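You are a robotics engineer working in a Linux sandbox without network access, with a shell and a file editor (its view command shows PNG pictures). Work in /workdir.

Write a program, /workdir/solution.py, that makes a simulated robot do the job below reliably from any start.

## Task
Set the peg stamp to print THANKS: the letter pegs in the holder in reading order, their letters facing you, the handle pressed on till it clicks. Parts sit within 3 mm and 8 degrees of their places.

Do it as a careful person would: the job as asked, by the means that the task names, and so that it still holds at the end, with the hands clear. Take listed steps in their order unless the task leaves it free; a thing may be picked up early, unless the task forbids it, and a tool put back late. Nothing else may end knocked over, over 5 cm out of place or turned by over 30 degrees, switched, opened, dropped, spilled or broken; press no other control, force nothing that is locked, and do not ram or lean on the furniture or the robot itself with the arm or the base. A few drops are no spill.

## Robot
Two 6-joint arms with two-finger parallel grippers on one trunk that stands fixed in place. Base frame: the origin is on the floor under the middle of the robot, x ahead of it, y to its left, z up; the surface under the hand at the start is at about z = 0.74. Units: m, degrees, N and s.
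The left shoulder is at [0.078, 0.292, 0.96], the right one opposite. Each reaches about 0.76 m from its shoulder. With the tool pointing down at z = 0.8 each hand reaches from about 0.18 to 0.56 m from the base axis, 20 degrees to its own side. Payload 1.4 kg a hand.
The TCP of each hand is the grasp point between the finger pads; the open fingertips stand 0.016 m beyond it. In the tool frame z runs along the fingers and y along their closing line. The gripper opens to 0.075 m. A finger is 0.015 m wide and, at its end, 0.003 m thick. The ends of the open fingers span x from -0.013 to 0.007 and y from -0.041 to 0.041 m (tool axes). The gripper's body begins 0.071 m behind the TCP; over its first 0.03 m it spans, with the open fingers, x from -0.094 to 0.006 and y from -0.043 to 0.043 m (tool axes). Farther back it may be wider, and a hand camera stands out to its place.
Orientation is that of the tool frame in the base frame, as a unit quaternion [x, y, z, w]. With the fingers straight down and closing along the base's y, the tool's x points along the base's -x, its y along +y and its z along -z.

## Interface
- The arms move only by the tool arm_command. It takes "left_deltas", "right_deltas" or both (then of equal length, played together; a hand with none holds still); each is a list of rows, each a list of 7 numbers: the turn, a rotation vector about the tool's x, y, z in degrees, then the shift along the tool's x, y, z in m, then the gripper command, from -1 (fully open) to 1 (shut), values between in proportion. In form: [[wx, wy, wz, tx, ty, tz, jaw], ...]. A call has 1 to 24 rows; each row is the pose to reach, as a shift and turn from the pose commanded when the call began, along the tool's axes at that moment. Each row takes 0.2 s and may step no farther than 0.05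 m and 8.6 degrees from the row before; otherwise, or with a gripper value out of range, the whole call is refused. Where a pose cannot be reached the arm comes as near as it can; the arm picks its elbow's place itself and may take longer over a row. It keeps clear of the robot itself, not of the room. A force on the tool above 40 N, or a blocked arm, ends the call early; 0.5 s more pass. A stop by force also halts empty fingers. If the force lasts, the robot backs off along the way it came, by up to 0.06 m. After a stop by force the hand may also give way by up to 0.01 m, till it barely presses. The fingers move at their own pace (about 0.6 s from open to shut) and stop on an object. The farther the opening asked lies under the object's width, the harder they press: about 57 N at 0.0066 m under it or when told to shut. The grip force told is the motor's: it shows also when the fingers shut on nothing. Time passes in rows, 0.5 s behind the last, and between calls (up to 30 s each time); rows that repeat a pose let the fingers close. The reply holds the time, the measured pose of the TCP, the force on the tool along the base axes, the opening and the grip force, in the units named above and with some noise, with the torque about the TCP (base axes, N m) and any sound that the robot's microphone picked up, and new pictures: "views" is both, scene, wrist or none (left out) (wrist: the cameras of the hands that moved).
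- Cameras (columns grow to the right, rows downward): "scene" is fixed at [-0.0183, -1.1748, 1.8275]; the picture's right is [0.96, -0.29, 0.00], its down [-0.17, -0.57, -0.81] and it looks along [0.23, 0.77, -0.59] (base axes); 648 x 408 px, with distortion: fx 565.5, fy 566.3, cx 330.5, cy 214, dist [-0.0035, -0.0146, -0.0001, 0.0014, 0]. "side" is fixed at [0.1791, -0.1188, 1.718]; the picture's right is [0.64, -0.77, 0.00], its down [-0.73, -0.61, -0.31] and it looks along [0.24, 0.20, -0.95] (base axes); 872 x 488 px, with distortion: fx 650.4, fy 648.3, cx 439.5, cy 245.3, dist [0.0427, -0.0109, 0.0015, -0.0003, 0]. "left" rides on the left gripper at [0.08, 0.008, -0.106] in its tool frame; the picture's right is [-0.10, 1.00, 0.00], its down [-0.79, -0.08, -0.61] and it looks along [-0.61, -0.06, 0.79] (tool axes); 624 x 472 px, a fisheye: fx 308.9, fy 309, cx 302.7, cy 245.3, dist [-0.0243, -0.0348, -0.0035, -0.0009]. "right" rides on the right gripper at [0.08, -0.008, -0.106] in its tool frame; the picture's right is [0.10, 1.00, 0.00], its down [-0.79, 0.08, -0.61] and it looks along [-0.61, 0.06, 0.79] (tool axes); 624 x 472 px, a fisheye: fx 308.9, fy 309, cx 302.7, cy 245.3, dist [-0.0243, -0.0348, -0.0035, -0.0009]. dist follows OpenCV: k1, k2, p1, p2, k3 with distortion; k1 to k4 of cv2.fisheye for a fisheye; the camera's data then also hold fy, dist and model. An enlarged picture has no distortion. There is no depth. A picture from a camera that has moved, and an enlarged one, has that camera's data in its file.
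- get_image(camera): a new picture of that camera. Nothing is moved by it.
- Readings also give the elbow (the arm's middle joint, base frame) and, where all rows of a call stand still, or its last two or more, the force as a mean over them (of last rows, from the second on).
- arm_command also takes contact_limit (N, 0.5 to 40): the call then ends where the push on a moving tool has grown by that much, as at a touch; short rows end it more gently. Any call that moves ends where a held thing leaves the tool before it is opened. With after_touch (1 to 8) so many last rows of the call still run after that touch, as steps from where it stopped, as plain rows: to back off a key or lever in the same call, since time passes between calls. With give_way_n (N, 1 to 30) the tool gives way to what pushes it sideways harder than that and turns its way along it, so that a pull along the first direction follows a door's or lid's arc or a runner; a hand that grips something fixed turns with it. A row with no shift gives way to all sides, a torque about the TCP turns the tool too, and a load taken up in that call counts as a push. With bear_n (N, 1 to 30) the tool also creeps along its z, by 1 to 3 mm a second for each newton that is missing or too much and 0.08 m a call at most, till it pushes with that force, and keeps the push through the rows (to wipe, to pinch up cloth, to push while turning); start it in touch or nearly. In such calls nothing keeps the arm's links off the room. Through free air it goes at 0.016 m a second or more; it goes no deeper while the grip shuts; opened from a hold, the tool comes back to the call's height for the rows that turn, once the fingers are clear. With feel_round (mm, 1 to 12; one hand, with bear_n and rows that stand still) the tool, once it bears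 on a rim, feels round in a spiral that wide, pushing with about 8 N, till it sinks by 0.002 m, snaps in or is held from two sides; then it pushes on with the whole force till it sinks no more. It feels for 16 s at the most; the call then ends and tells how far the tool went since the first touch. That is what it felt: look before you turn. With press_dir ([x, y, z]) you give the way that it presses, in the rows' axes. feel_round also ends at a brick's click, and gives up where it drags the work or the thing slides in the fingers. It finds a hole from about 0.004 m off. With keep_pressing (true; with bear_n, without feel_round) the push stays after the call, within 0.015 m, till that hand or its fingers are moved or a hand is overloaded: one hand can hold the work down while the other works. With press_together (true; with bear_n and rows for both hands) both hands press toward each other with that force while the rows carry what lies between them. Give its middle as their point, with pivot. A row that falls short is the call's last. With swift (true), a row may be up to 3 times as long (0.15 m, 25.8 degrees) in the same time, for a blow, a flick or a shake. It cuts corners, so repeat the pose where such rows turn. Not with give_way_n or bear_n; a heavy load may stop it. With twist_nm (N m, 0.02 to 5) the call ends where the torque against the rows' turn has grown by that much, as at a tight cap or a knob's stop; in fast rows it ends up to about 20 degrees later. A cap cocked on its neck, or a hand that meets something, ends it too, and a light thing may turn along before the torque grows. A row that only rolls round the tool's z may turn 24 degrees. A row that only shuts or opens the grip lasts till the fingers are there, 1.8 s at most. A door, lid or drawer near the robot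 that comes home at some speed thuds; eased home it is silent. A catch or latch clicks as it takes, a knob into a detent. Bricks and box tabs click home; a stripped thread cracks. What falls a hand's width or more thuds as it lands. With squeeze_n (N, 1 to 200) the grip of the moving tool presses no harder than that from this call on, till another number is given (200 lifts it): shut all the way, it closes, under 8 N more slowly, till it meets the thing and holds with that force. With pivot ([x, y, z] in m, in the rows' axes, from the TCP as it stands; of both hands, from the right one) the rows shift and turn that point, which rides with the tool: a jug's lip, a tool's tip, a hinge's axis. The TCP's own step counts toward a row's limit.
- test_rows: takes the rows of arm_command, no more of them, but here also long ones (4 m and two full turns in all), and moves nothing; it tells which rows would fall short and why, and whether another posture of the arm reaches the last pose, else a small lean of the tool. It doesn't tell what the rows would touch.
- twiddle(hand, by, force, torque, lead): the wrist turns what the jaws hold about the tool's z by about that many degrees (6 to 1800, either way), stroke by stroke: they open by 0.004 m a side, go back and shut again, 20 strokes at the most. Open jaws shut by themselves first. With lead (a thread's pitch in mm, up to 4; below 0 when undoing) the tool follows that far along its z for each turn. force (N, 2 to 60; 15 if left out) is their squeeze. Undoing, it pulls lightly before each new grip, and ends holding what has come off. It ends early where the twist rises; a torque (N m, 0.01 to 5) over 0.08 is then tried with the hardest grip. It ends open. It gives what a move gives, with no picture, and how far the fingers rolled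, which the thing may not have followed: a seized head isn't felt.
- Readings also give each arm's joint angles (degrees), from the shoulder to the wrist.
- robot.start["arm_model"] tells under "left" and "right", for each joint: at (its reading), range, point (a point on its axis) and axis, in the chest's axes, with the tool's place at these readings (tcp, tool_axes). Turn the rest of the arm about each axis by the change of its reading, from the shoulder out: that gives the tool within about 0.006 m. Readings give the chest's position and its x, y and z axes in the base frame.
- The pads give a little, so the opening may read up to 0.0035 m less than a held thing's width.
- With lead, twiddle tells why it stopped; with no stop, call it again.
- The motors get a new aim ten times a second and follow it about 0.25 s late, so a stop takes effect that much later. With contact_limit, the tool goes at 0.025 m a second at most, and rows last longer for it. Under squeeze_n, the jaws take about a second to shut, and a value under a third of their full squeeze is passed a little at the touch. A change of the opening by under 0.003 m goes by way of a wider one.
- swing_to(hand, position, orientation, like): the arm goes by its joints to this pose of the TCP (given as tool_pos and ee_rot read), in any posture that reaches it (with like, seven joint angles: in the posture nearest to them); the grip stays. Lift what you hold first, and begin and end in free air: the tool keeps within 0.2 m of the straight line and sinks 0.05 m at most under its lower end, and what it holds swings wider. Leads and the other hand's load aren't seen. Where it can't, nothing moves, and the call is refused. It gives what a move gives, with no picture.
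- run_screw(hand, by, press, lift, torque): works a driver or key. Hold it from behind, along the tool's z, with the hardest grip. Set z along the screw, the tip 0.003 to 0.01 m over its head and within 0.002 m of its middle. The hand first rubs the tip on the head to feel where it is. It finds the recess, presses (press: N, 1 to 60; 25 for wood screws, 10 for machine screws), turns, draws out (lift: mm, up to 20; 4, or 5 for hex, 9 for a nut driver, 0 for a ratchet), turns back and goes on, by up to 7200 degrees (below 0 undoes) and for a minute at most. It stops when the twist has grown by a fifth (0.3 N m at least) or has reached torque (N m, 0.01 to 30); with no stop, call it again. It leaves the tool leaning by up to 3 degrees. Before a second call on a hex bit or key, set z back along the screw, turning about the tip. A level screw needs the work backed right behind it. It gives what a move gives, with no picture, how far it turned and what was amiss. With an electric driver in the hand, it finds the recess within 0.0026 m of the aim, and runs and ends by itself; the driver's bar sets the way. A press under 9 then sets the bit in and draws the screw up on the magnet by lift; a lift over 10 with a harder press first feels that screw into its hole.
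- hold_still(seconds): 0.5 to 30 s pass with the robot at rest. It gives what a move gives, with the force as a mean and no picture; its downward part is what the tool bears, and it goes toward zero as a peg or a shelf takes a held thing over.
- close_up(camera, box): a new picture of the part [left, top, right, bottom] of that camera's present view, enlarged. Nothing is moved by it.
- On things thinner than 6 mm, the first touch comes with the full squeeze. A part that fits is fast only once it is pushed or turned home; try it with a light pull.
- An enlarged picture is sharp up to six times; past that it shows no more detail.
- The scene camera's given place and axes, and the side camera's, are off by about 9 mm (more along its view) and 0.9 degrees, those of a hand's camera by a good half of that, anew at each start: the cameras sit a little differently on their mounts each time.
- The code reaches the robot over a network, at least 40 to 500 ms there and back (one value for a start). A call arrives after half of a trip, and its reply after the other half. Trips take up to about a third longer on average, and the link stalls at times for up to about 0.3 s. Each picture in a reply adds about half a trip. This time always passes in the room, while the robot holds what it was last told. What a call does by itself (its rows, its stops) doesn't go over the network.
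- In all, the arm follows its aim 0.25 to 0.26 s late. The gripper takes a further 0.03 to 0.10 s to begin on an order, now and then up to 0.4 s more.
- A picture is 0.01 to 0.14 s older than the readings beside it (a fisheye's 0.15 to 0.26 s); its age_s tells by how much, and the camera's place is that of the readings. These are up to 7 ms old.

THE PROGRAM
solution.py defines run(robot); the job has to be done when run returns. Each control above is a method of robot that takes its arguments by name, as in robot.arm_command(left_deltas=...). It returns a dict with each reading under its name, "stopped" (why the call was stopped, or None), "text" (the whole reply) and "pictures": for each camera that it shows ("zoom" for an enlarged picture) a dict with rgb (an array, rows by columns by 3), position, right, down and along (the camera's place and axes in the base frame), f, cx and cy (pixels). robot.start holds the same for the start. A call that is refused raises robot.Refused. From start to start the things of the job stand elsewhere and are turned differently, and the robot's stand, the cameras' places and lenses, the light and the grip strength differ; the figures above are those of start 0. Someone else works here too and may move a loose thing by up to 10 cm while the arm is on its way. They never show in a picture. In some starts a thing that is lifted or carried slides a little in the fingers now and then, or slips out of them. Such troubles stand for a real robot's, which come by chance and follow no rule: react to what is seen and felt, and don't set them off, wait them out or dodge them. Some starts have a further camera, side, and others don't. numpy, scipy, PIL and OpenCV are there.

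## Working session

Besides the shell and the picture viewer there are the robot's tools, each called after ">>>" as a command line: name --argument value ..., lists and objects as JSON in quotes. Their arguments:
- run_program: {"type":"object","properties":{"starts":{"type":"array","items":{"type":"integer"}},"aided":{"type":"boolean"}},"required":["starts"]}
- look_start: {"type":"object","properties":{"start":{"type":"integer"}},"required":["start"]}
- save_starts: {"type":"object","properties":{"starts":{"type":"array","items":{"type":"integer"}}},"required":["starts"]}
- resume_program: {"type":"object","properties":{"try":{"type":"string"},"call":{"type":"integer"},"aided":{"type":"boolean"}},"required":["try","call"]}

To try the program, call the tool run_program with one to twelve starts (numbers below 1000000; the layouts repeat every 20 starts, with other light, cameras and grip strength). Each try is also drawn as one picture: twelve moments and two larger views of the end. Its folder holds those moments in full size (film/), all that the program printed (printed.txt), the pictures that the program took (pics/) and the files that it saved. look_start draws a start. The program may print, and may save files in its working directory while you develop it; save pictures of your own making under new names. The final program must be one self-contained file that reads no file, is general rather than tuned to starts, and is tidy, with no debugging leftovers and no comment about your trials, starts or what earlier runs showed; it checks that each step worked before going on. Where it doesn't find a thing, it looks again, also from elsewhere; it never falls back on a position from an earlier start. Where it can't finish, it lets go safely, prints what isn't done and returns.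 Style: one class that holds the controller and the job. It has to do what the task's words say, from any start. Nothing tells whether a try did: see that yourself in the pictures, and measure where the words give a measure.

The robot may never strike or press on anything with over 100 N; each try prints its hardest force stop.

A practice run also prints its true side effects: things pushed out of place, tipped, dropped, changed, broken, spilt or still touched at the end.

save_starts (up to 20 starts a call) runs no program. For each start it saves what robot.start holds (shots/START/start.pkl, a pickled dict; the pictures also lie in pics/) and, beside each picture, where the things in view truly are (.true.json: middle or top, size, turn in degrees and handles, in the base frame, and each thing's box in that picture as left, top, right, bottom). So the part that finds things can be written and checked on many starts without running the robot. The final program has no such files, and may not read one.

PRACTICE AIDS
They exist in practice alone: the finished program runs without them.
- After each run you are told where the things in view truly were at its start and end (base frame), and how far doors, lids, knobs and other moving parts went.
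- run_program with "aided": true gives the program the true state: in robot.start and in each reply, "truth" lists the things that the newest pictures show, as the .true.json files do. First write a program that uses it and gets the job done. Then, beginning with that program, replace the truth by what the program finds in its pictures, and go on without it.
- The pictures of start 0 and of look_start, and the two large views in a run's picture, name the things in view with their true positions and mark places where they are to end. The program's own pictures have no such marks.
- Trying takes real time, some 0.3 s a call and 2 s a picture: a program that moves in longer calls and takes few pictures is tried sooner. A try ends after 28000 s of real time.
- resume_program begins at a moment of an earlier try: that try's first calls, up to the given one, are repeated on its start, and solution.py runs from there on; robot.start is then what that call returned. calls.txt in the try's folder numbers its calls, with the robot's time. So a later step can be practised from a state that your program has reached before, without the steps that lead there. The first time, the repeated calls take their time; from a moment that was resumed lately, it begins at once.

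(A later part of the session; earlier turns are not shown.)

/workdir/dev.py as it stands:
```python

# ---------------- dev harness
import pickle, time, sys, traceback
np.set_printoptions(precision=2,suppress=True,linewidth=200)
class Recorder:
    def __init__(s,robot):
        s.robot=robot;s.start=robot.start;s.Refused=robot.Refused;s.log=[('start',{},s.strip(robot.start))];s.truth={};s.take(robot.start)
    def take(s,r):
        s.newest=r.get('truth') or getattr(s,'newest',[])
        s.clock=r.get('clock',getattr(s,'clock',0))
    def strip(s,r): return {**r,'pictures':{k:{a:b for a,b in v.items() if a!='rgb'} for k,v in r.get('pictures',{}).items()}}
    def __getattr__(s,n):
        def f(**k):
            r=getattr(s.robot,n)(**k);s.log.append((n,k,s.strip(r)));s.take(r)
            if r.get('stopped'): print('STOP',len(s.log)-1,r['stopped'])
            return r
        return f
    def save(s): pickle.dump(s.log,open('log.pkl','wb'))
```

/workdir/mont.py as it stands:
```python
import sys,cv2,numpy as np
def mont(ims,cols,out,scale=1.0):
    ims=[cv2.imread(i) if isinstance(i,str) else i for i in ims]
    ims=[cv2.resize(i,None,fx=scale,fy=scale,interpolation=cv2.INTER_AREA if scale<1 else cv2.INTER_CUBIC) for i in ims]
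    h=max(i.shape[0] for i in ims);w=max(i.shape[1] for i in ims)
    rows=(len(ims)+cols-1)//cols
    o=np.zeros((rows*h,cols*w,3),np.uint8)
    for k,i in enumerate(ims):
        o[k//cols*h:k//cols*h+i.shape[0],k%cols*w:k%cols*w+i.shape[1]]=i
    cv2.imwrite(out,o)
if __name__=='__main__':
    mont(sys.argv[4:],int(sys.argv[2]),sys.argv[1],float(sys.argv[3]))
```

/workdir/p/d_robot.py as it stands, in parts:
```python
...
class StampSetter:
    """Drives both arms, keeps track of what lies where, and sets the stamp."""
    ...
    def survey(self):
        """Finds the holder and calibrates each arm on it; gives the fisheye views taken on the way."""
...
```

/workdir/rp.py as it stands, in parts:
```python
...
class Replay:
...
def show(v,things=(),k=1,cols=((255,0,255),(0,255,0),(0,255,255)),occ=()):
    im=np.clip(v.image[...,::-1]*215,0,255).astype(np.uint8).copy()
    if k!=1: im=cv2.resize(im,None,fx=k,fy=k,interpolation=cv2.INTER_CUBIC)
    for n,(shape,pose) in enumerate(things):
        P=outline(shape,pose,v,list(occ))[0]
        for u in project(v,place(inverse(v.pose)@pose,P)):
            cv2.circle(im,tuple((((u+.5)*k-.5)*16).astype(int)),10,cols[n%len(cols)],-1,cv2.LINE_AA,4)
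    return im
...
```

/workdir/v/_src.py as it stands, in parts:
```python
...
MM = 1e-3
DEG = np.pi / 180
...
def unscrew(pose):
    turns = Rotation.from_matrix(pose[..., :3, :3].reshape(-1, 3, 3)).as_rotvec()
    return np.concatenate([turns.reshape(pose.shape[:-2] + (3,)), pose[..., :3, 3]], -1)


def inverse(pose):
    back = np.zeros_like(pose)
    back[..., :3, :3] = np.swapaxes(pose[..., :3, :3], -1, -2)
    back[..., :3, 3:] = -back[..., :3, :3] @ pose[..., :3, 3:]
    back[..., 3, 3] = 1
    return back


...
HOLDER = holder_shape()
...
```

>>> run_program --starts '[0,2,3,4,7,10,13,14,18,19]' --aided true

```text
start 0: the program ran to its end; ended at 207 s after 98 calls; force stops 0; side effects: none; picture: runs/010_start0/film.png
truly, at the start (base frame, m): letter peg middle [0.378, 0.126, 0.761], turned -140.0 degrees; letter peg middle [0.269, -0.049, 0.761], turned 138.0 degrees; letter peg middle [0.29, 0.089, 0.761], turned -15.0 degrees; letter peg middle [0.315, 0.251, 0.761], turned -28.0 degrees; letter peg middle [0.584, -0.072, 0.761], turned -146.0 degrees; letter peg middle [0.479, -0.073, 0.761], turned 48.0 degrees; stamp handle middle [0.505, 0.052, 0.79], turned -107.0 degrees; peg holder middle [0.425, 0.015, 0.758], turned -90.0 degrees; letter rack middle [0.425, -0.17, 0.75], turned -90.0 degrees; letter rack middle [0.425, 0.2, 0.75], turned -90.0 degrees; handle rest middle [0.505, 0.052, 0.749], turned -107.0 degrees; pink postal box right inner wall middle [0.373, 0.418, 0.741], turned to 0.0 degrees (shut 90.0, open 0.0); pink postal box right wall top middle [0.373, 0.444, 0.741], turned to 0.0 degrees (shut 90.0, open 0.0); pink postal box right front ear middle [0.297, 0.474, 0.741], turned to -0.0 degrees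 (shut 90.0, open 0.0); pink postal box right outer wall middle [0.373, 0.47, 0.741], turned to 0.0 degrees (shut 90.0, open 0.0); dispenser rod middle [0.522, -0.441, 0.766], turned -57.0 degrees
truly, at the end (base frame, m): letter peg middle [0.378, 0.126, 0.761], turned -140.0 degrees; letter peg middle [0.269, -0.049, 0.761], turned 138.0 degrees; letter peg middle [0.29, 0.089, 0.761], turned -15.0 degrees; letter peg middle [0.315, 0.251, 0.761], turned -28.0 degrees; letter peg middle [0.584, -0.072, 0.761], turned -146.0 degrees; letter peg middle [0.479, -0.073, 0.761], turned 48.0 degrees; stamp handle middle [0.505, 0.052, 0.79], turned -107.0 degrees; letter rack middle [0.425, 0.2, 0.75], turned -90.0 degrees; pink postal box right inner wall middle [0.373, 0.418, 0.741], turned to 0.0 degrees (shut 90.0, open 0.0); pink postal box right wall top middle [0.373, 0.444, 0.741], turned to 0.0 degrees (shut 90.0, open 0.0); peg holder middle [0.425, 0.015, 0.758], turned -90.0 degrees; pink postal box right front ear middle [0.297, 0.474, 0.741], turned to -0.0 degrees (shut 90.0, open 0.0); pink postal box right outer wall middle [0.373, 0.47, 0.741], turned to 0.0 degrees (shut 90.0, open 0.0); handle rest middle [0.505, 0.052, 0.749], turned -107.0 degrees; dispenser rod middle [0.522, -0.441, 0.766], turned -57.0 degrees; pink postal box right lid wing middle [0.529, 0.485, 0.741], turned to 0.0 degrees (shut 90.0, open 0.0)
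truly, parts that move: pink postal box right inner wall turns from 90 (shut) to 0 (open) degrees: 0 at the start, 0 to 0 on the way, 0 at the end; pink postal box right wall top turns from 90 (shut) to 0 (open) degrees: 0 at the start, 0 to 0 on the way, 0 at the end; pink postal box right front ear turns from 90 (shut) to 0 (open) degrees: -0 at the start, -0 to -0 on the way, -0 at the end; pink postal box right outer wall turns from 90 (shut) to 0 (open) degrees: 0 at the start, 0 to 0 on the way, 0 at the end; pink postal box right back ear turns from 90 (shut) to 0 (open) degrees: 0 at the start, 0 to 0 on the way, 0 at the end; pink postal box front wall turns from 90 (shut) to 0 (open) degrees: 0 at the start, 0 to 0 on the way, 0 at the end; pink postal box back wall turns from 90 (shut) to 0 (open) degrees: -0 at the start, -0 to -0 on the way, -0 at the end; pink postal box right lid wing turns from 90 (shut) to 0 (open) degrees: 0 at the start, 0 to 0 on the way, 0 at the end
[0.43 0.02 0.74] [8, 8] 16 40.451188644

start 2: the program ran to its end; ended at 193 s after 95 calls; force stops 0; side effects: none; picture: runs/010_start2/film.png
truly, at the start (base frame, m): letter peg middle [0.402, 0.178, 0.761], turned 75.0 degrees; letter peg middle [0.552, -0.339, 0.761], turned -154.0 degrees; letter peg middle [0.466, -0.324, 0.748], turned 58.0 degrees; letter peg middle [0.266, -0.13, 0.761], turned 157.0 degrees; letter peg middle [0.325, -0.003, 0.761], turned 128.0 degrees; letter peg middle [0.336, -0.108, 0.761], turned 127.0 degrees; stamp handle middle [0.557, 0.07, 0.753], turned 51.0 degrees; letter rack middle [0.425, 0.1, 0.75], turned -90.0 degrees; peg holder middle [0.425, -0.085, 0.758], turned -90.0 degrees; letter rack middle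 [0.496, -0.265, 0.75], turned -78.0 degrees; handle rest middle [0.525, -0.085, 0.749], turned -90.0 degrees; pink postal box right inner wall middle [0.373, 0.318, 0.741], turned to 0.0 degrees (shut 90.0, open 0.0); pink postal box right wall top middle [0.373, 0.344, 0.741], turned to 0.0 degrees (shut 90.0, open 0.0); pink postal box right outer wall middle [0.373, 0.37, 0.741], turned to 0.0 degrees (shut 90.0, open 0.0); pink postal box right front ear middle [0.297, 0.374, 0.741], turned to -0.0 degrees (shut 90.0, open 0.0); pink postal box right back ear middle [0.449, 0.374, 0.741], turned to 0.0 degrees (shut 90.0, open 0.0)
truly, at the end (base frame, m): letter peg middle [0.402, 0.178, 0.761], turned 75.0 degrees; letter peg middle [0.552, -0.339, 0.761], turned -154.0 degrees; letter peg middle [0.466, -0.324, 0.748], turned 58.0 degrees; letter peg middle [0.266, -0.13, 0.761], turned 157.0 degrees; letter peg middle [0.325, -0.003, 0.761], turned 128.0 degrees; letter peg middle [0.336, -0.108, 0.761], turned 127.0 degrees; stamp handle middle [0.557, 0.07, 0.753], turned 51.0 degrees; letter rack middle [0.425, 0.1, 0.75], turned -90.0 degrees; pink postal box right inner wall middle [0.373, 0.318, 0.741], turned to 0.0 degrees (shut 90.0, open 0.0); pink postal box right wall top middle [0.373, 0.344, 0.741], turned to 0.0 degrees (shut 90.0, open 0.0); pink postal box right outer wall middle [0.373, 0.37, 0.741], turned to 0.0 degrees (shut 90.0, open 0.0); pink postal box right back ear middle [0.449, 0.374, 0.741], turned to 0.0 degrees (shut 90.0, open 0.0); pink postal box right front ear middle [0.297, 0.374, 0.741], turned to -0.0 degrees (shut 90.0, open 0.0); pink postal box right lid wing middle [0.529, 0.385, 0.741], turned to 0.0 degrees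 (shut 90.0, open 0.0); peg holder middle [0.425, -0.085, 0.758], turned -90.0 degrees; pink postal box middle [0.373, 0.485, 0.741], turned -90.0 degrees
truly, parts that move: pink postal box right inner wall turns from 90 (shut) to 0 (open) degrees: 0 at the start, 0 to 0 on the way, 0 at the end; pink postal box right wall top turns from 90 (shut) to 0 (open) degrees: 0 at the start, 0 to 0 on the way, 0 at the end; pink postal box right outer wall turns from 90 (shut) to 0 (open) degrees: 0 at the start, 0 to 0 on the way, 0 at the end; pink postal box right front ear turns from 90 (shut) to 0 (open) degrees: -0 at the start, -0 to -0 on the way, -0 at the end; pink postal box right back ear turns from 90 (shut) to 0 (open) degrees: 0 at the start, 0 to 0 on the way, 0 at the end; pink postal box front wall turns from 90 (shut) to 0 (open) degrees: 0 at the start, 0 to 0 on the way, 0 at the end; pink postal box left front ear turns from 90 (shut) to 0 (open) degrees: -0 at the start, -0 to -0 on the way, -0 at the end; pink postal box left outer wall turns from 90 (shut) to 0 (open) degrees: 0 at the start, 0 to 0 on the way, 0 at the end
[ 0.42 -0.08  0.74] [8, 8] 16 40.095334552

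start 3: the program crashed; ended at 199 s after 84 calls; force stops 0; side effects: none; picture: runs/010_start3/film.png
truly, at the start (base frame, m): letter peg middle [0.315, 0.064, 0.761], turned -92.0 degrees; letter peg middle [0.385, 0.063, 0.761], turned 45.0 degrees; letter peg middle [0.63, 0.055, 0.761], turned 31.0 degrees; letter peg middle [0.428, 0.076, 0.761], turned 156.0 degrees; letter peg middle [0.337, 0.189, 0.761], turned -3.0 degrees; letter peg middle [0.636, 0.177, 0.761], turned 132.0 degrees; stamp handle middle [0.475, -0.184, 0.756], turned -13.0 degrees; letter rack middle [0.475, 0.25, 0.75], turned -90.0 degrees; letter rack middle [0.505, -0.132, 0.75], turned -99.0 degrees; peg holder middle [0.475, 0.065, 0.758], turned -90.0 degrees; pink postal box right inner wall middle [0.423, 0.468, 0.741], turned to 0.0 degrees (shut 90.0, open 0.0); handle rest middle [0.575, 0.065, 0.749], turned -90.0 degrees; pink postal box right wall top middle [0.423, 0.494, 0.741], turned to 0.0 degrees (shut 90.0, open 0.0); pink postal box right front ear middle [0.347, 0.524, 0.741], turned to -0.0 degrees (shut 90.0, open 0.0); pink postal box right outer wall middle [0.423, 0.52, 0.741], turned to 0.0 degrees (shut 90.0, open 0.0); dispenser rod middle [0.572, -0.391, 0.766], turned -57.0 degrees
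truly, at the end (base frame, m): letter peg middle [0.315, 0.064, 0.761], turned -92.0 degrees; letter peg middle [0.385, 0.063, 0.761], turned 45.0 degrees; letter peg middle [0.63, 0.055, 0.761], turned 31.0 degrees; letter peg middle [0.428, 0.076, 0.761], turned 156.0 degrees; letter peg middle [0.337, 0.189, 0.761], turned -3.0 degrees; letter peg middle [0.636, 0.177, 0.761], turned 132.0 degrees; stamp handle middle [0.475, -0.184, 0.756], turned -13.0 degrees; peg holder middle [0.475, 0.065, 0.758], turned -90.0 degrees; handle rest middle [0.575, 0.065, 0.749], turned -90.0 degrees; leaflet middle [0.764, 0.065, 0.873], turned -90.0 degrees; letter rack middle [0.475, 0.25, 0.75], turned -90.0 degrees; letter rack middle [0.505, -0.132, 0.75], turned -99.0 degrees; pink postal box right front ear middle [0.347, 0.524, 0.741], turned to -0.0 degrees (shut 90.0, open 0.0); pink postal box right inner wall middle [0.423, 0.468, 0.741], turned to 0.0 degrees (shut 90.0, open 0.0); pink postal box right wall top middle [0.423, 0.494, 0.741], turned to 0.0 degrees (shut 90.0, open 0.0); pink postal box right outer wall middle [0.423, 0.52, 0.741], turned to 0.0 degrees (shut 90.0, open 0.0)
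truly, parts that move: pink postal box right inner wall turns from 90 (shut) to 0 (open) degrees: 0 at the start, 0 to 0 on the way, 0 at the end; pink postal box right wall top turns from 90 (shut) to 0 (open) degrees: 0 at the start, 0 to 0 on the way, 0 at the end; pink postal box right front ear turns from 90 (shut) to 0 (open) degrees: -0 at the start, -0 to -0 on the way, -0 at the end; pink postal box right outer wall turns from 90 (shut) to 0 (open) degrees: 0 at the start, 0 to 0 on the way, 0 at the end; pink postal box right back ear turns from 90 (shut) to 0 (open) degrees: 0 at the start, 0 to 0 on the way, 0 at the end; pink postal box front wall turns from 90 (shut) to 0 (open) degrees: 0 at the start, 0 to 0 on the way, 0 at the end; pink postal box back wall turns from 90 (shut) to 0 (open) degrees: -0 at the start, -0 to -0 on the way, -0 at the end
[0.48 0.06 0.74] [8, 8] 16 32.282745499
Traceback (most recent call last):
  File "solution.py", line 932, in run
    i=cost.argmin();first=d[i];j.travel(arm,Q[i]);h=.03 if 'peg' in th['name'] else .08
ValueError: attempt to get argmin of an empty sequence

start 4: the program ran to its end; ended at 215 s after 94 calls; force stops 0; side effects: none; picture: runs/010_start4/film.png
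truly, at the start (base frame, m): letter peg middle [0.612, 0.317, 0.761], turned 100.0 degrees; letter peg middle [0.381, -0.165, 0.761], turned 10.0 degrees; letter peg middle [0.529, -0.171, 0.761], turned 18.0 degrees; letter peg middle [0.444, 0.074, 0.761], turned -18.0 degrees; letter peg middle [0.392, -0.084, 0.761], turned 18.0 degrees; letter peg middle [0.589, 0.187, 0.761], turned -69.0 degrees; stamp handle middle [0.683, 0.022, 0.761], turned 78.0 degrees; letter rack middle [0.525, 0.25, 0.75], turned -90.0 degrees; letter rack middle [0.525, -0.12, 0.75], turned -90.0 degrees; peg holder middle [0.525, 0.065, 0.758], turned -90.0 degrees; pink postal box right inner wall middle [0.473, 0.468, 0.741], turned to 0.0 degrees (shut 90.0, open 0.0); handle rest middle [0.625, 0.065, 0.749], turned -90.0 degrees; pink postal box right wall top middle [0.473, 0.494, 0.741], turned to 0.0 degrees (shut 90.0, open 0.0); pink postal box right front ear middle [0.397, 0.524, 0.741], turned to -0.0 degrees (shut 90.0, open 0.0); pink postal box right outer wall middle [0.473, 0.52, 0.741], turned to 0.0 degrees (shut 90.0, open 0.0); dispenser rod middle [0.622, -0.391, 0.766], turned -57.0 degrees
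truly, at the end (base frame, m): letter peg middle [0.612, 0.317, 0.761], turned 100.0 degrees; letter peg middle [0.381, -0.165, 0.761], turned 10.0 degrees; letter peg middle [0.529, -0.171, 0.761], turned 18.0 degrees; letter peg middle [0.444, 0.074, 0.761], turned -18.0 degrees; letter peg middle [0.392, -0.084, 0.761], turned 18.0 degrees; letter peg middle [0.589, 0.187, 0.761], turned -69.0 degrees; stamp handle middle [0.683, 0.022, 0.761], turned 78.0 degrees; letter rack middle [0.525, 0.25, 0.75], turned -90.0 degrees; peg holder middle [0.525, 0.065, 0.758], turned -90.0 degrees; pink postal box right inner wall middle [0.473, 0.468, 0.741], turned to 0.0 degrees (shut 90.0, open 0.0); handle rest middle [0.625, 0.065, 0.749], turned -90.0 degrees; pink postal box right wall top middle [0.473, 0.494, 0.741], turned to 0.0 degrees (shut 90.0, open 0.0); pink postal box right back ear middle [0.549, 0.524, 0.741], turned to 0.0 degrees (shut 90.0, open 0.0); pink postal box right outer wall middle [0.473, 0.52, 0.741], turned to 0.0 degrees (shut 90.0, open 0.0); pink postal box right lid wing middle [0.629, 0.535, 0.741], turned to 0.0 degrees (shut 90.0, open 0.0); pink postal box right front ear middle [0.397, 0.524, 0.741], turned to -0.0 degrees (shut 90.0, open 0.0)
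truly, parts that move: pink postal box right inner wall turns from 90 (shut) to 0 (open) degrees: 0 at the start, 0 to 0 on the way, 0 at the end; pink postal box right wall top turns from 90 (shut) to 0 (open) degrees: 0 at the start, 0 to 0 on the way, 0 at the end; pink postal box right front ear turns from 90 (shut) to 0 (open) degrees: -0 at the start, -0 to -0 on the way, -0 at the end; pink postal box right outer wall turns from 90 (shut) to 0 (open) degrees: 0 at the start, 0 to 0 on the way, 0 at the end; pink postal box right back ear turns from 90 (shut) to 0 (open) degrees: 0 at the start, 0 to 0 on the way, 0 at the end; pink postal box front wall turns from 90 (shut) to 0 (open) degrees: 0 at the start, 0 to 0 on the way, 0 at the end; pink postal box left front ear turns from 90 (shut) to 0 (open) degrees: -0 at the start, -0 to -0 on the way, -0 at the end; pink postal box right lid wing turns from 90 (shut) to 0 (open) degrees: 0 at the start, 0 to 0 on the way, 0 at the end
[0.52 0.06 0.74] [8, 8] 16 32.232978624

start 7: the program crashed; ended at 169 s after 80 calls; force stops 0; side effects: none; picture: runs/010_start7/film.png
truly, at the start (base frame, m): letter peg middle [0.484, -0.007, 0.761], turned 30.0 degrees; letter peg middle [0.264, 0.084, 0.761], turned 96.0 degrees; letter peg middle [0.275, 0.122, 0.761], turned 27.0 degrees; letter peg middle [0.548, 0.285, 0.761], turned -85.0 degrees; letter peg middle [0.318, 0.044, 0.761], turned 50.0 degrees; letter peg middle [0.337, 0.114, 0.761], turned 48.0 degrees; stamp handle middle [0.574, 0.157, 0.768], turned -81.0 degrees; letter rack middle [0.425, -0.07, 0.75], turned -90.0 degrees; peg holder middle [0.425, 0.115, 0.758], turned -90.0 degrees; letter rack middle [0.425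, 0.3, 0.75], turned -90.0 degrees; handle rest middle [0.525, 0.115, 0.749], turned -90.0 degrees; dispenser rod middle [0.522, -0.341, 0.766], turned -57.0 degrees; leaflet middle [0.69, 0.149, 0.873], turned -89.0 degrees; pink postal box right inner wall middle [0.373, 0.518, 0.741], turned to 0.0 degrees (shut 90.0, open 0.0)
truly, at the end (base frame, m): letter peg middle [0.484, -0.007, 0.761], turned 30.0 degrees; letter peg middle [0.264, 0.084, 0.761], turned 96.0 degrees; letter peg middle [0.275, 0.122, 0.761], turned 27.0 degrees; letter peg middle [0.548, 0.285, 0.761], turned -85.0 degrees; letter peg middle [0.318, 0.044, 0.761], turned 50.0 degrees; letter peg middle [0.337, 0.114, 0.761], turned 48.0 degrees; stamp handle middle [0.574, 0.157, 0.768], turned -81.0 degrees; peg holder middle [0.425, 0.115, 0.758], turned -90.0 degrees; pink postal box right front ear middle [0.297, 0.574, 0.741], turned to -0.0 degrees (shut 90.0, open 0.0); pink postal box right inner wall middle [0.373, 0.518, 0.741], turned to 0.0 degrees (shut 90.0, open 0.0); pink postal box right wall top middle [0.373, 0.544, 0.741], turned to 0.0 degrees (shut 90.0, open 0.0); letter rack middle [0.425, 0.3, 0.75], turned -90.0 degrees; pink postal box right outer wall middle [0.373, 0.57, 0.741], turned to 0.0 degrees (shut 90.0, open 0.0); letter rack middle [0.425, -0.07, 0.75], turned -90.0 degrees; handle rest middle [0.525, 0.115, 0.749], turned -90.0 degrees; pink postal box right back ear middle [0.449, 0.574, 0.741], turned to 0.0 degrees (shut 90.0, open 0.0)
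truly, parts that move: pink postal box right inner wall turns from 90 (shut) to 0 (open) degrees: 0 at the start, 0 to 0 on the way, 0 at the end; pink postal box right wall top turns from 90 (shut) to 0 (open) degrees: 0 at the start, 0 to 0 on the way, 0 at the end; pink postal box right back ear turns from 90 (shut) to 0 (open) degrees: 0 at the start, 0 to 0 on the way, 0 at the end; pink postal box right outer wall turns from 90 (shut) to 0 (open) degrees: 0 at the start, 0 to 0 on the way, 0 at the end; pink postal box right front ear turns from 90 (shut) to 0 (open) degrees: -0 at the start, -0 to -0 on the way, -0 at the end; pink postal box front wall turns from 90 (shut) to 0 (open) degrees: 0 at the start, 0 to 0 on the way, 0 at the end
[0.42 0.11 0.74] [8, 8] 16 37.665950697
Traceback (most recent call last):
  File "solution.py", line 932, in run
    i=cost.argmin();first=d[i];j.travel(arm,Q[i]);h=.03 if 'peg' in th['name'] else .08
ValueError: attempt to get argmin of an empty sequence

start 10: the program ran to its end; ended at 195 s after 93 calls; force stops 0; side effects: none; picture: runs/010_start10/film.png
truly, at the start (base frame, m): letter peg middle [0.264, 0.229, 0.761], turned -16.0 degrees; letter peg middle [0.556, -0.163, 0.761], turned 157.0 degrees; letter peg middle [0.351, 0.057, 0.761], turned -8.0 degrees; letter peg middle [0.361, 0.358, 0.761], turned -54.0 degrees; letter peg middle [0.467, 0.188, 0.761], turned -13.0 degrees; letter peg middle [0.35, 0.178, 0.761], turned -148.0 degrees; stamp handle middle [0.487, -0.012, 0.753], turned -69.0 degrees; letter rack middle [0.425, 0.25, 0.75], turned -90.0 degrees; pink postal box right inner wall middle [0.373, 0.468, 0.741], turned to 0.0 degrees (shut 90.0, open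 0.0); dispenser rod middle [0.522, -0.391, 0.766], turned -57.0 degrees; peg holder middle [0.425, 0.065, 0.758], turned -90.0 degrees; pink postal box right wall top middle [0.373, 0.494, 0.741], turned to 0.0 degrees (shut 90.0, open 0.0); pink postal box right outer wall middle [0.373, 0.52, 0.741], turned to 0.0 degrees (shut 90.0, open 0.0); pink postal box right front ear middle [0.297, 0.524, 0.741], turned to -0.0 degrees (shut 90.0, open 0.0); rod rest middle [0.55, -0.395, 0.753], turned -90.0 degrees; pink postal box right back ear middle [0.449, 0.524, 0.741], turned to 0.0 degrees (shut 90.0, open 0.0)
truly, at the end (base frame, m): letter peg middle [0.264, 0.229, 0.761], turned -16.0 degrees; letter peg middle [0.556, -0.163, 0.761], turned 157.0 degrees; letter peg middle [0.351, 0.057, 0.761], turned -8.0 degrees; letter peg middle [0.361, 0.358, 0.761], turned -54.0 degrees; letter peg middle [0.467, 0.188, 0.761], turned -13.0 degrees; letter peg middle [0.35, 0.178, 0.761], turned -148.0 degrees; stamp handle middle [0.487, -0.012, 0.753], turned -69.0 degrees; pink postal box right inner wall middle [0.373, 0.468, 0.741], turned to 0.0 degrees (shut 90.0, open 0.0); letter rack middle [0.425, 0.25, 0.75], turned -90.0 degrees; pink postal box right wall top middle [0.373, 0.494, 0.741], turned to 0.0 degrees (shut 90.0, open 0.0); pink postal box right outer wall middle [0.373, 0.52, 0.741], turned to 0.0 degrees (shut 90.0, open 0.0); pink postal box right front ear middle [0.297, 0.524, 0.741], turned to -0.0 degrees (shut 90.0, open 0.0); pink postal box right back ear middle [0.449, 0.524, 0.741], turned to 0.0 degrees (shut 90.0, open 0.0); pink postal box right lid wing middle [0.529, 0.535, 0.741], turned to 0.0 degrees (shut 90.0, open 0.0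); pink postal box middle [0.373, 0.635, 0.741], turned -90.0 degrees; pink postal box front wall middle [0.296, 0.635, 0.741], turned to 0.0 degrees (shut 90.0, open 0.0)
truly, parts that move: pink postal box right inner wall turns from 90 (shut) to 0 (open) degrees: 0 at the start, 0 to 0 on the way, 0 at the end; pink postal box right wall top turns from 90 (shut) to 0 (open) degrees: 0 at the start, 0 to 0 on the way, 0 at the end; pink postal box right outer wall turns from 90 (shut) to 0 (open) degrees: 0 at the start, 0 to 0 on the way, 0 at the end; pink postal box right front ear turns from 90 (shut) to 0 (open) degrees: -0 at the start, -0 to -0 on the way, -0 at the end; pink postal box right back ear turns from 90 (shut) to 0 (open) degrees: 0 at the start, 0 to 0 on the way, 0 at the end; pink postal box front wall turns from 90 (shut) to 0 (open) degrees: 0 at the start, 0 to 0 on the way, 0 at the end; pink postal box back wall turns from 90 (shut) to 0 (open) degrees: -0 at the start, -0 to -0 on the way, -0 at the end; pink postal box right lid wing turns from 90 (shut) to 0 (open) degrees: 0 at the start, 0 to 0 on the way, 0 at the end
[0.42 0.06 0.74] [8, 8] 16 31.168421185000003

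start 13: the program crashed; ended at 144 s after 70 calls; force stops 0; side effects: none; picture: runs/010_start13/film.png
truly, at the start (base frame, m): letter peg middle [0.537, 0.231, 0.761], turned -135.0 degrees; letter peg middle [0.449, 0.139, 0.761], turned 36.0 degrees; letter peg middle [0.458, 0.025, 0.761], turned -11.0 degrees; letter peg middle [0.403, 0.135, 0.761], turned -20.0 degrees; letter peg middle [0.669, -0.045, 0.761], turned -110.0 degrees; letter peg middle [0.499, 0.372, 0.761], turned 180.0 degrees; stamp handle middle [0.666, 0.106, 0.769], turned 107.0 degrees; letter rack middle [0.525, 0.3, 0.75], turned -90.0 degrees; peg holder middle [0.525, 0.115, 0.758], turned -90.0 degrees; letter rack middle [0.525, -0.07, 0.75], turned -90.0 degrees; pink postal box right inner wall middle [0.473, 0.518, 0.741], turned to 0.0 degrees (shut 90.0, open 0.0); handle rest middle [0.658, 0.143, 0.749], turned -91.0 degrees; pink postal box right wall top middle [0.473, 0.544, 0.741], turned to 0.0 degrees (shut 90.0, open 0.0); pink postal box right front ear middle [0.397, 0.574, 0.741], turned to -0.0 degrees (shut 90.0, open 0.0); pink postal box right outer wall middle [0.473, 0.57, 0.741], turned to 0.0 degrees (shut 90.0, open 0.0)
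truly, at the end (base frame, m): letter peg middle [0.537, 0.231, 0.761], turned -135.0 degrees; letter peg middle [0.449, 0.139, 0.761], turned 36.0 degrees; letter peg middle [0.458, 0.025, 0.761], turned -11.0 degrees; letter peg middle [0.403, 0.135, 0.761], turned -20.0 degrees; letter peg middle [0.669, -0.045, 0.761], turned -110.0 degrees; letter peg middle [0.499, 0.372, 0.761], turned 180.0 degrees; stamp handle middle [0.666, 0.106, 0.769], turned 107.0 degrees; peg holder middle [0.525, 0.115, 0.758], turned -90.0 degrees; letter rack middle [0.525, -0.07, 0.75], turned -90.0 degrees; handle rest middle [0.658, 0.143, 0.749], turned -91.0 degrees; pink postal box right front ear middle [0.397, 0.574, 0.741], turned to -0.0 degrees (shut 90.0, open 0.0); letter rack middle [0.525, 0.3, 0.75], turned -90.0 degrees; pink postal box right inner wall middle [0.473, 0.518, 0.741], turned to 0.0 degrees (shut 90.0, open 0.0); pink postal box right wall top middle [0.473, 0.544, 0.741], turned to 0.0 degrees (shut 90.0, open 0.0); pink postal box right outer wall middle [0.473, 0.57, 0.741], turned to 0.0 degrees (shut 90.0, open 0.0); pink postal box front wall middle [0.396, 0.685, 0.741], turned to 0.0 degrees (shut 90.0, open 0.0)
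truly, parts that move: pink postal box right inner wall turns from 90 (shut) to 0 (open) degrees: 0 at the start, 0 to 0 on the way, 0 at the end; pink postal box right wall top turns from 90 (shut) to 0 (open) degrees: 0 at the start, 0 to 0 on the way, 0 at the end; pink postal box right front ear turns from 90 (shut) to 0 (open) degrees: -0 at the start, -0 to -0 on the way, -0 at the end; pink postal box right outer wall turns from 90 (shut) to 0 (open) degrees: 0 at the start, 0 to 0 on the way, 0 at the end; pink postal box right back ear turns from 90 (shut) to 0 (open) degrees: 0 at the start, 0 to 0 on the way, 0 at the end; pink postal box front wall turns from 90 (shut) to 0 (open) degrees: 0 at the start, 0 to 0 on the way, 0 at the end
[0.53 0.12 0.74] [8, 8] 16 34.312741982
Traceback (most recent call last):
  File "solution.py", line 932, in run
    i=cost.argmin();first=d[i];j.travel(arm,Q[i]);h=.03 if 'peg' in th['name'] else .08
ValueError: attempt to get argmin of an empty sequence

start 14: the program ran to its end; ended at 230 s after 111 calls; force stops 0; side effects: none; picture: runs/010_start14/film.png
truly, at the start (base frame, m): letter peg middle [0.365, -0.013, 0.761], turned 127.0 degrees; letter peg middle [0.428, 0.067, 0.761], turned 78.0 degrees; letter peg middle [0.406, 0.147, 0.761], turned 178.0 degrees; letter peg middle [0.384, 0.23, 0.761], turned -48.0 degrees; letter peg middle [0.359, 0.146, 0.761], turned -34.0 degrees; letter peg middle [0.462, 0.123, 0.761], turned 48.0 degrees; stamp handle middle [0.574, -0.015, 0.764], turned 3.0 degrees; letter rack middle [0.525, -0.12, 0.75], turned -90.0 degrees; peg holder middle [0.525, 0.065, 0.758], turned -90.0 degrees; letter rack middle [0.525, 0.25, 0.75],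 turned -90.0 degrees; handle rest middle [0.625, 0.065, 0.749], turned -90.0 degrees; dispenser rod middle [0.622, -0.391, 0.766], turned -57.0 degrees
truly, at the end (base frame, m): letter peg middle [0.365, -0.013, 0.761], turned 127.0 degrees; letter peg middle [0.428, 0.067, 0.761], turned 78.0 degrees; letter peg middle [0.406, 0.147, 0.761], turned 178.0 degrees; letter peg middle [0.384, 0.23, 0.761], turned -48.0 degrees; letter peg middle [0.359, 0.146, 0.761], turned -34.0 degrees; letter peg middle [0.462, 0.123, 0.761], turned 48.0 degrees; stamp handle middle [0.574, -0.015, 0.764], turned 3.0 degrees; letter rack middle [0.525, 0.25, 0.75], turned -90.0 degrees; pink postal box right inner wall middle [0.473, 0.468, 0.741], turned to 0.0 degrees (shut 90.0, open 0.0); pink postal box right wall top middle [0.473, 0.494, 0.741], turned to 0.0 degrees (shut 90.0, open 0.0); pink postal box right front ear middle [0.397, 0.524, 0.741], turned to -0.0 degrees (shut 90.0, open 0.0); pink postal box right outer wall middle [0.473, 0.52, 0.741], turned to 0.0 degrees (shut 90.0, open 0.0); peg holder middle [0.525, 0.065, 0.758], turned -90.0 degrees; pink postal box right back ear middle [0.549, 0.524, 0.741], turned to 0.0 degrees (shut 90.0, open 0.0); handle rest middle [0.625, 0.065, 0.749], turned -90.0 degrees; pink postal box front wall middle [0.396, 0.635, 0.741], turned to 0.0 degrees (shut 90.0, open 0.0)
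truly, parts that move: pink postal box right inner wall turns from 90 (shut) to 0 (open) degrees: 0 at the start, 0 to 0 on the way, 0 at the end; pink postal box right wall top turns from 90 (shut) to 0 (open) degrees: 0 at the start, 0 to 0 on the way, 0 at the end; pink postal box right back ear turns from 90 (shut) to 0 (open) degrees: 0 at the start, 0 to 0 on the way, 0 at the end; pink postal box right lid wing turns from 90 (shut) to 0 (open) degrees: 0 at the start, 0 to 0 on the way, 0 at the end; pink postal box right outer wall turns from 90 (shut) to 0 (open) degrees: 0 at the start, 0 to 0 on the way, 0 at the end; pink postal box right front ear turns from 90 (shut) to 0 (open) degrees: -0 at the start, -0 to -0 on the way, -0 at the end; pink postal box front wall turns from 90 (shut) to 0 (open) degrees: 0 at the start, 0 to 0 on the way, 0 at the end; pink postal box left front ear turns from 90 (shut) to 0 (open) degrees: -0 at the start, -0 to -0 on the way, -0 at the end
[0.52 0.08 0.74] [8, 7] 22 67.982109654

start 18: the program crashed; ended at 20 s after 14 calls; force stops 0; side effects: none; picture: runs/010_start18/film.png
truly, at the start (base frame, m): letter peg middle [0.435, 0.045, 0.761], turned 62.0 degrees; letter peg middle [0.647, -0.211, 0.761], turned -156.0 degrees; letter peg middle [0.44, 0.004, 0.761], turned -134.0 degrees; letter peg middle [0.385, 0.115, 0.761], turned 32.0 degrees; letter peg middle [0.385, -0.068, 0.761], turned 116.0 degrees; letter peg middle [0.453, -0.043, 0.761], turned 176.0 degrees; stamp handle middle [0.577, -0.111, 0.764], turned 10.0 degrees; letter rack middle [0.525, -0.22, 0.75], turned -90.0 degrees; peg holder middle [0.525, -0.034, 0.758], turned -90.0 degrees; letter rack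 middle [0.525, 0.15, 0.75], turned -90.0 degrees; handle rest middle [0.625, -0.035, 0.749], turned -90.0 degrees
truly, at the end (base frame, m): letter peg middle [0.435, 0.045, 0.761], turned 62.0 degrees; letter peg middle [0.647, -0.211, 0.761], turned -156.0 degrees; letter peg middle [0.44, 0.004, 0.761], turned -134.0 degrees; letter peg middle [0.385, 0.115, 0.761], turned 32.0 degrees; letter peg middle [0.385, -0.068, 0.761], turned 116.0 degrees; letter peg middle [0.453, -0.043, 0.761], turned 176.0 degrees; stamp handle middle [0.577, -0.111, 0.764], turned 10.0 degrees; letter rack middle [0.525, 0.15, 0.75], turned -90.0 degrees; peg holder middle [0.525, -0.034, 0.758], turned -90.0 degrees; pink postal box right inner wall middle [0.473, 0.368, 0.741], turned to 0.0 degrees (shut 90.0, open 0.0); pink postal box right wall top middle [0.473, 0.394, 0.741], turned to 0.0 degrees (shut 90.0, open 0.0); handle rest middle [0.625, -0.035, 0.749], turned -90.0 degrees; pink postal box right front ear middle [0.397, 0.424, 0.741], turned to -0.0 degrees (shut 90.0, open 0.0); pink postal box right outer wall middle [0.473, 0.42, 0.741], turned to 0.0 degrees (shut 90.0, open 0.0); pink postal box right back ear middle [0.549, 0.424, 0.741], turned to 0.0 degrees (shut 90.0, open 0.0); letter rack middle [0.525, -0.22, 0.75], turned -90.0 degrees
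truly, parts that move: pink postal box right inner wall turns from 90 (shut) to 0 (open) degrees: 0 at the start, 0 to 0 on the way, 0 at the end; pink postal box right wall top turns from 90 (shut) to 0 (open) degrees: 0 at the start, 0 to 0 on the way, 0 at the end; pink postal box right front ear turns from 90 (shut) to 0 (open) degrees: -0 at the start, -0 to -0 on the way, -0 at the end; pink postal box right outer wall turns from 90 (shut) to 0 (open) degrees: 0 at the start, 0 to 0 on the way, 0 at the end; pink postal box right back ear turns from 90 (shut) to 0 (open) degrees: 0 at the start, 0 to 0 on the way, 0 at the end; pink postal box front wall turns from 90 (shut) to 0 (open) degrees: 0 at the start, 0 to 0 on the way, 0 at the end
Traceback (most recent call last):
  File "solution.py", line 920, in run
    views=j.survey()
  File "solution.py", line 882, in survey
    raise Trouble("the holder is not to be seen")
<run_path>.Trouble: the holder is not to be seen

start 19: the program ran to its end; ended at 209 s after 95 calls; force stops 0; side effects: none; picture: runs/010_start19/film.png
truly, at the start (base frame, m): letter peg middle [0.461, 0.14, 0.761], turned -40.0 degrees; letter peg middle [0.221, -0.089, 0.761], turned -177.0 degrees; letter peg middle [0.423, 0.039, 0.761], turned 72.0 degrees; letter peg middle [0.425, 0.291, 0.761], turned -16.0 degrees; letter peg middle [0.28, -0.087, 0.761], turned 153.0 degrees; letter peg middle [0.426, -0.015, 0.761], turned 12.0 degrees; stamp handle middle [0.291, 0.042, 0.753], turned -72.0 degrees; letter rack middle [0.375, -0.17, 0.75], turned -90.0 degrees; letter rack middle [0.375, 0.2, 0.75], turned -90.0 degrees; peg holder middle [0.375, 0.015, 0.758], turned -90.0 degrees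; handle rest middle [0.475, 0.015, 0.749], turned -90.0 degrees; pink postal box right inner wall middle [0.323, 0.418, 0.741], turned to 0.0 degrees (shut 90.0, open 0.0); dispenser rod middle [0.472, -0.441, 0.766], turned -57.0 degrees; leaflet middle [0.658, 0.052, 0.873], turned -88.0 degrees; pink postal box right wall top middle [0.323, 0.444, 0.741], turned to 0.0 degrees (shut 90.0, open 0.0); pink postal box right outer wall middle [0.323, 0.47, 0.741], turned to 0.0 degrees (shut 90.0, open 0.0)
truly, at the end (base frame, m): letter peg middle [0.461, 0.14, 0.761], turned -40.0 degrees; letter peg middle [0.221, -0.089, 0.761], turned -177.0 degrees; letter peg middle [0.423, 0.039, 0.761], turned 72.0 degrees; letter peg middle [0.425, 0.291, 0.761], turned -16.0 degrees; letter peg middle [0.28, -0.087, 0.761], turned 153.0 degrees; letter peg middle [0.426, -0.015, 0.761], turned 12.0 degrees; stamp handle middle [0.291, 0.042, 0.753], turned -72.0 degrees; letter rack middle [0.375, 0.2, 0.75], turned -90.0 degrees; pink postal box right inner wall middle [0.323, 0.418, 0.741], turned to 0.0 degrees (shut 90.0, open 0.0); pink postal box right wall top middle [0.323, 0.444, 0.741], turned to 0.0 degrees (shut 90.0, open 0.0); pink postal box right back ear middle [0.399, 0.474, 0.741], turned to 0.0 degrees (shut 90.0, open 0.0); pink postal box right outer wall middle [0.323, 0.47, 0.741], turned to 0.0 degrees (shut 90.0, open 0.0); pink postal box right lid wing middle [0.479, 0.485, 0.741], turned to 0.0 degrees (shut 90.0, open 0.0); pink postal box right front ear middle [0.247, 0.474, 0.741], turned to -0.0 degrees (shut 90.0, open 0.0); pink postal box back wall middle [0.4, 0.585, 0.741], turned to -0.0 degrees (shut 90.0, open 0.0); dispenser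 rod middle [0.472, -0.441, 0.766], turned -57.0 degrees
truly, parts that move: pink postal box right inner wall turns from 90 (shut) to 0 (open) degrees: 0 at the start, 0 to 0 on the way, 0 at the end; pink postal box right wall top turns from 90 (shut) to 0 (open) degrees: 0 at the start, 0 to 0 on the way, 0 at the end; pink postal box right outer wall turns from 90 (shut) to 0 (open) degrees: 0 at the start, 0 to 0 on the way, 0 at the end; pink postal box right back ear turns from 90 (shut) to 0 (open) degrees: 0 at the start, 0 to 0 on the way, 0 at the end; pink postal box right front ear turns from 90 (shut) to 0 (open) degrees: -0 at the start, -0 to -0 on the way, -0 at the end; pink postal box right lid wing turns from 90 (shut) to 0 (open) degrees: 0 at the start, 0 to 0 on the way, 0 at the end; pink postal box front wall turns from 90 (shut) to 0 (open) degrees: 0 at the start, 0 to 0 on the way, 0 at the end; pink postal box back wall turns from 90 (shut) to 0 (open) degrees: -0 at the start, -0 to -0 on the way, -0 at the end
[0.37 0.   0.74] [8, 8] 16 36.072281964999995
```

```bash
ls /workdir/runs
```

```text
002_start5
003_start5
004_start5
005_start5
006_start17
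006_start5
006_start9
007_start9
008_start5
009_start6
010_start0
010_start10
010_start13
010_start14
010_start18
010_start19
010_start2
010_start3
010_start4
010_start7
```

```bash
cd /workdir
cat > t8.py <<'E'
exec(open('rp.py').read())
R=Replay(sys.argv[1]);j=StampSetter(R);ims=[]
_pin=j.pin_down
def pin(shape,pose,views,*a,**k):
    f=_pin(shape,pose,views,*a,**k)
    print(R.i,'zoom' if views[0].dist is None else 'fish','score %.2f col %.2f seen %d'%(f.score,f.coloured,f.seen),unscrew(inverse(pose)@f.pose)/([DEG]*3+[MM]*3))
    ims.append(show(views[0],[(HOLDER,f.pose),(HOLDER,pose)]))
    return f
j.pin_down=pin
try: views=j.survey()
except (Done,Trouble) as e: print(e)
mont(ims[:6],3,'v/a.png',1)
E
python t8.py runs/010_start18
```

```text
5 fish score 0.67 col 0.67 seen 226 [  0.24   2.85   1.39  23.45 -16.7  -17.89]
5 fish score 0.33 col 0.38 seen 144 [ 0.91  0.28  0.31 -0.13 -7.23  4.5 ]
7 fish score 0.70 col 0.76 seen 269 [  1.68  -0.61  -1.88  25.66  -6.81 -20.13]
7 fish score 0.46 col 0.31 seen 262 [ 3.54 -1.51 -1.86 -7.43 14.11 25.13]
9 fish score 0.72 col 0.71 seen 165 [  2.51  -0.94   0.09  25.48  22.16 -17.23]
10 zoom score 0.71 col 0.76 seen 166 [-0.51  2.5  -0.88  7.11 -2.96 -7.65]
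12 fish score 0.60 col 0.72 seen 188 [ -0.14  -2.1   -3.53  14.55 -21.82  -7.26]
12 fish score 0.44 col 0.32 seen 275 [-0.12  2.22 -1.55  1.2  -5.75  4.29]
14 fish score 0.48 col 0.45 seen 265 [  0.76   1.58  -3.1    4.61 -15.73   4.45]
14 fish score 0.42 col 0.33 seen 263 [ 2.55 -3.89 -2.16 -1.15 14.7  19.47]
the holder is not to be seen
```

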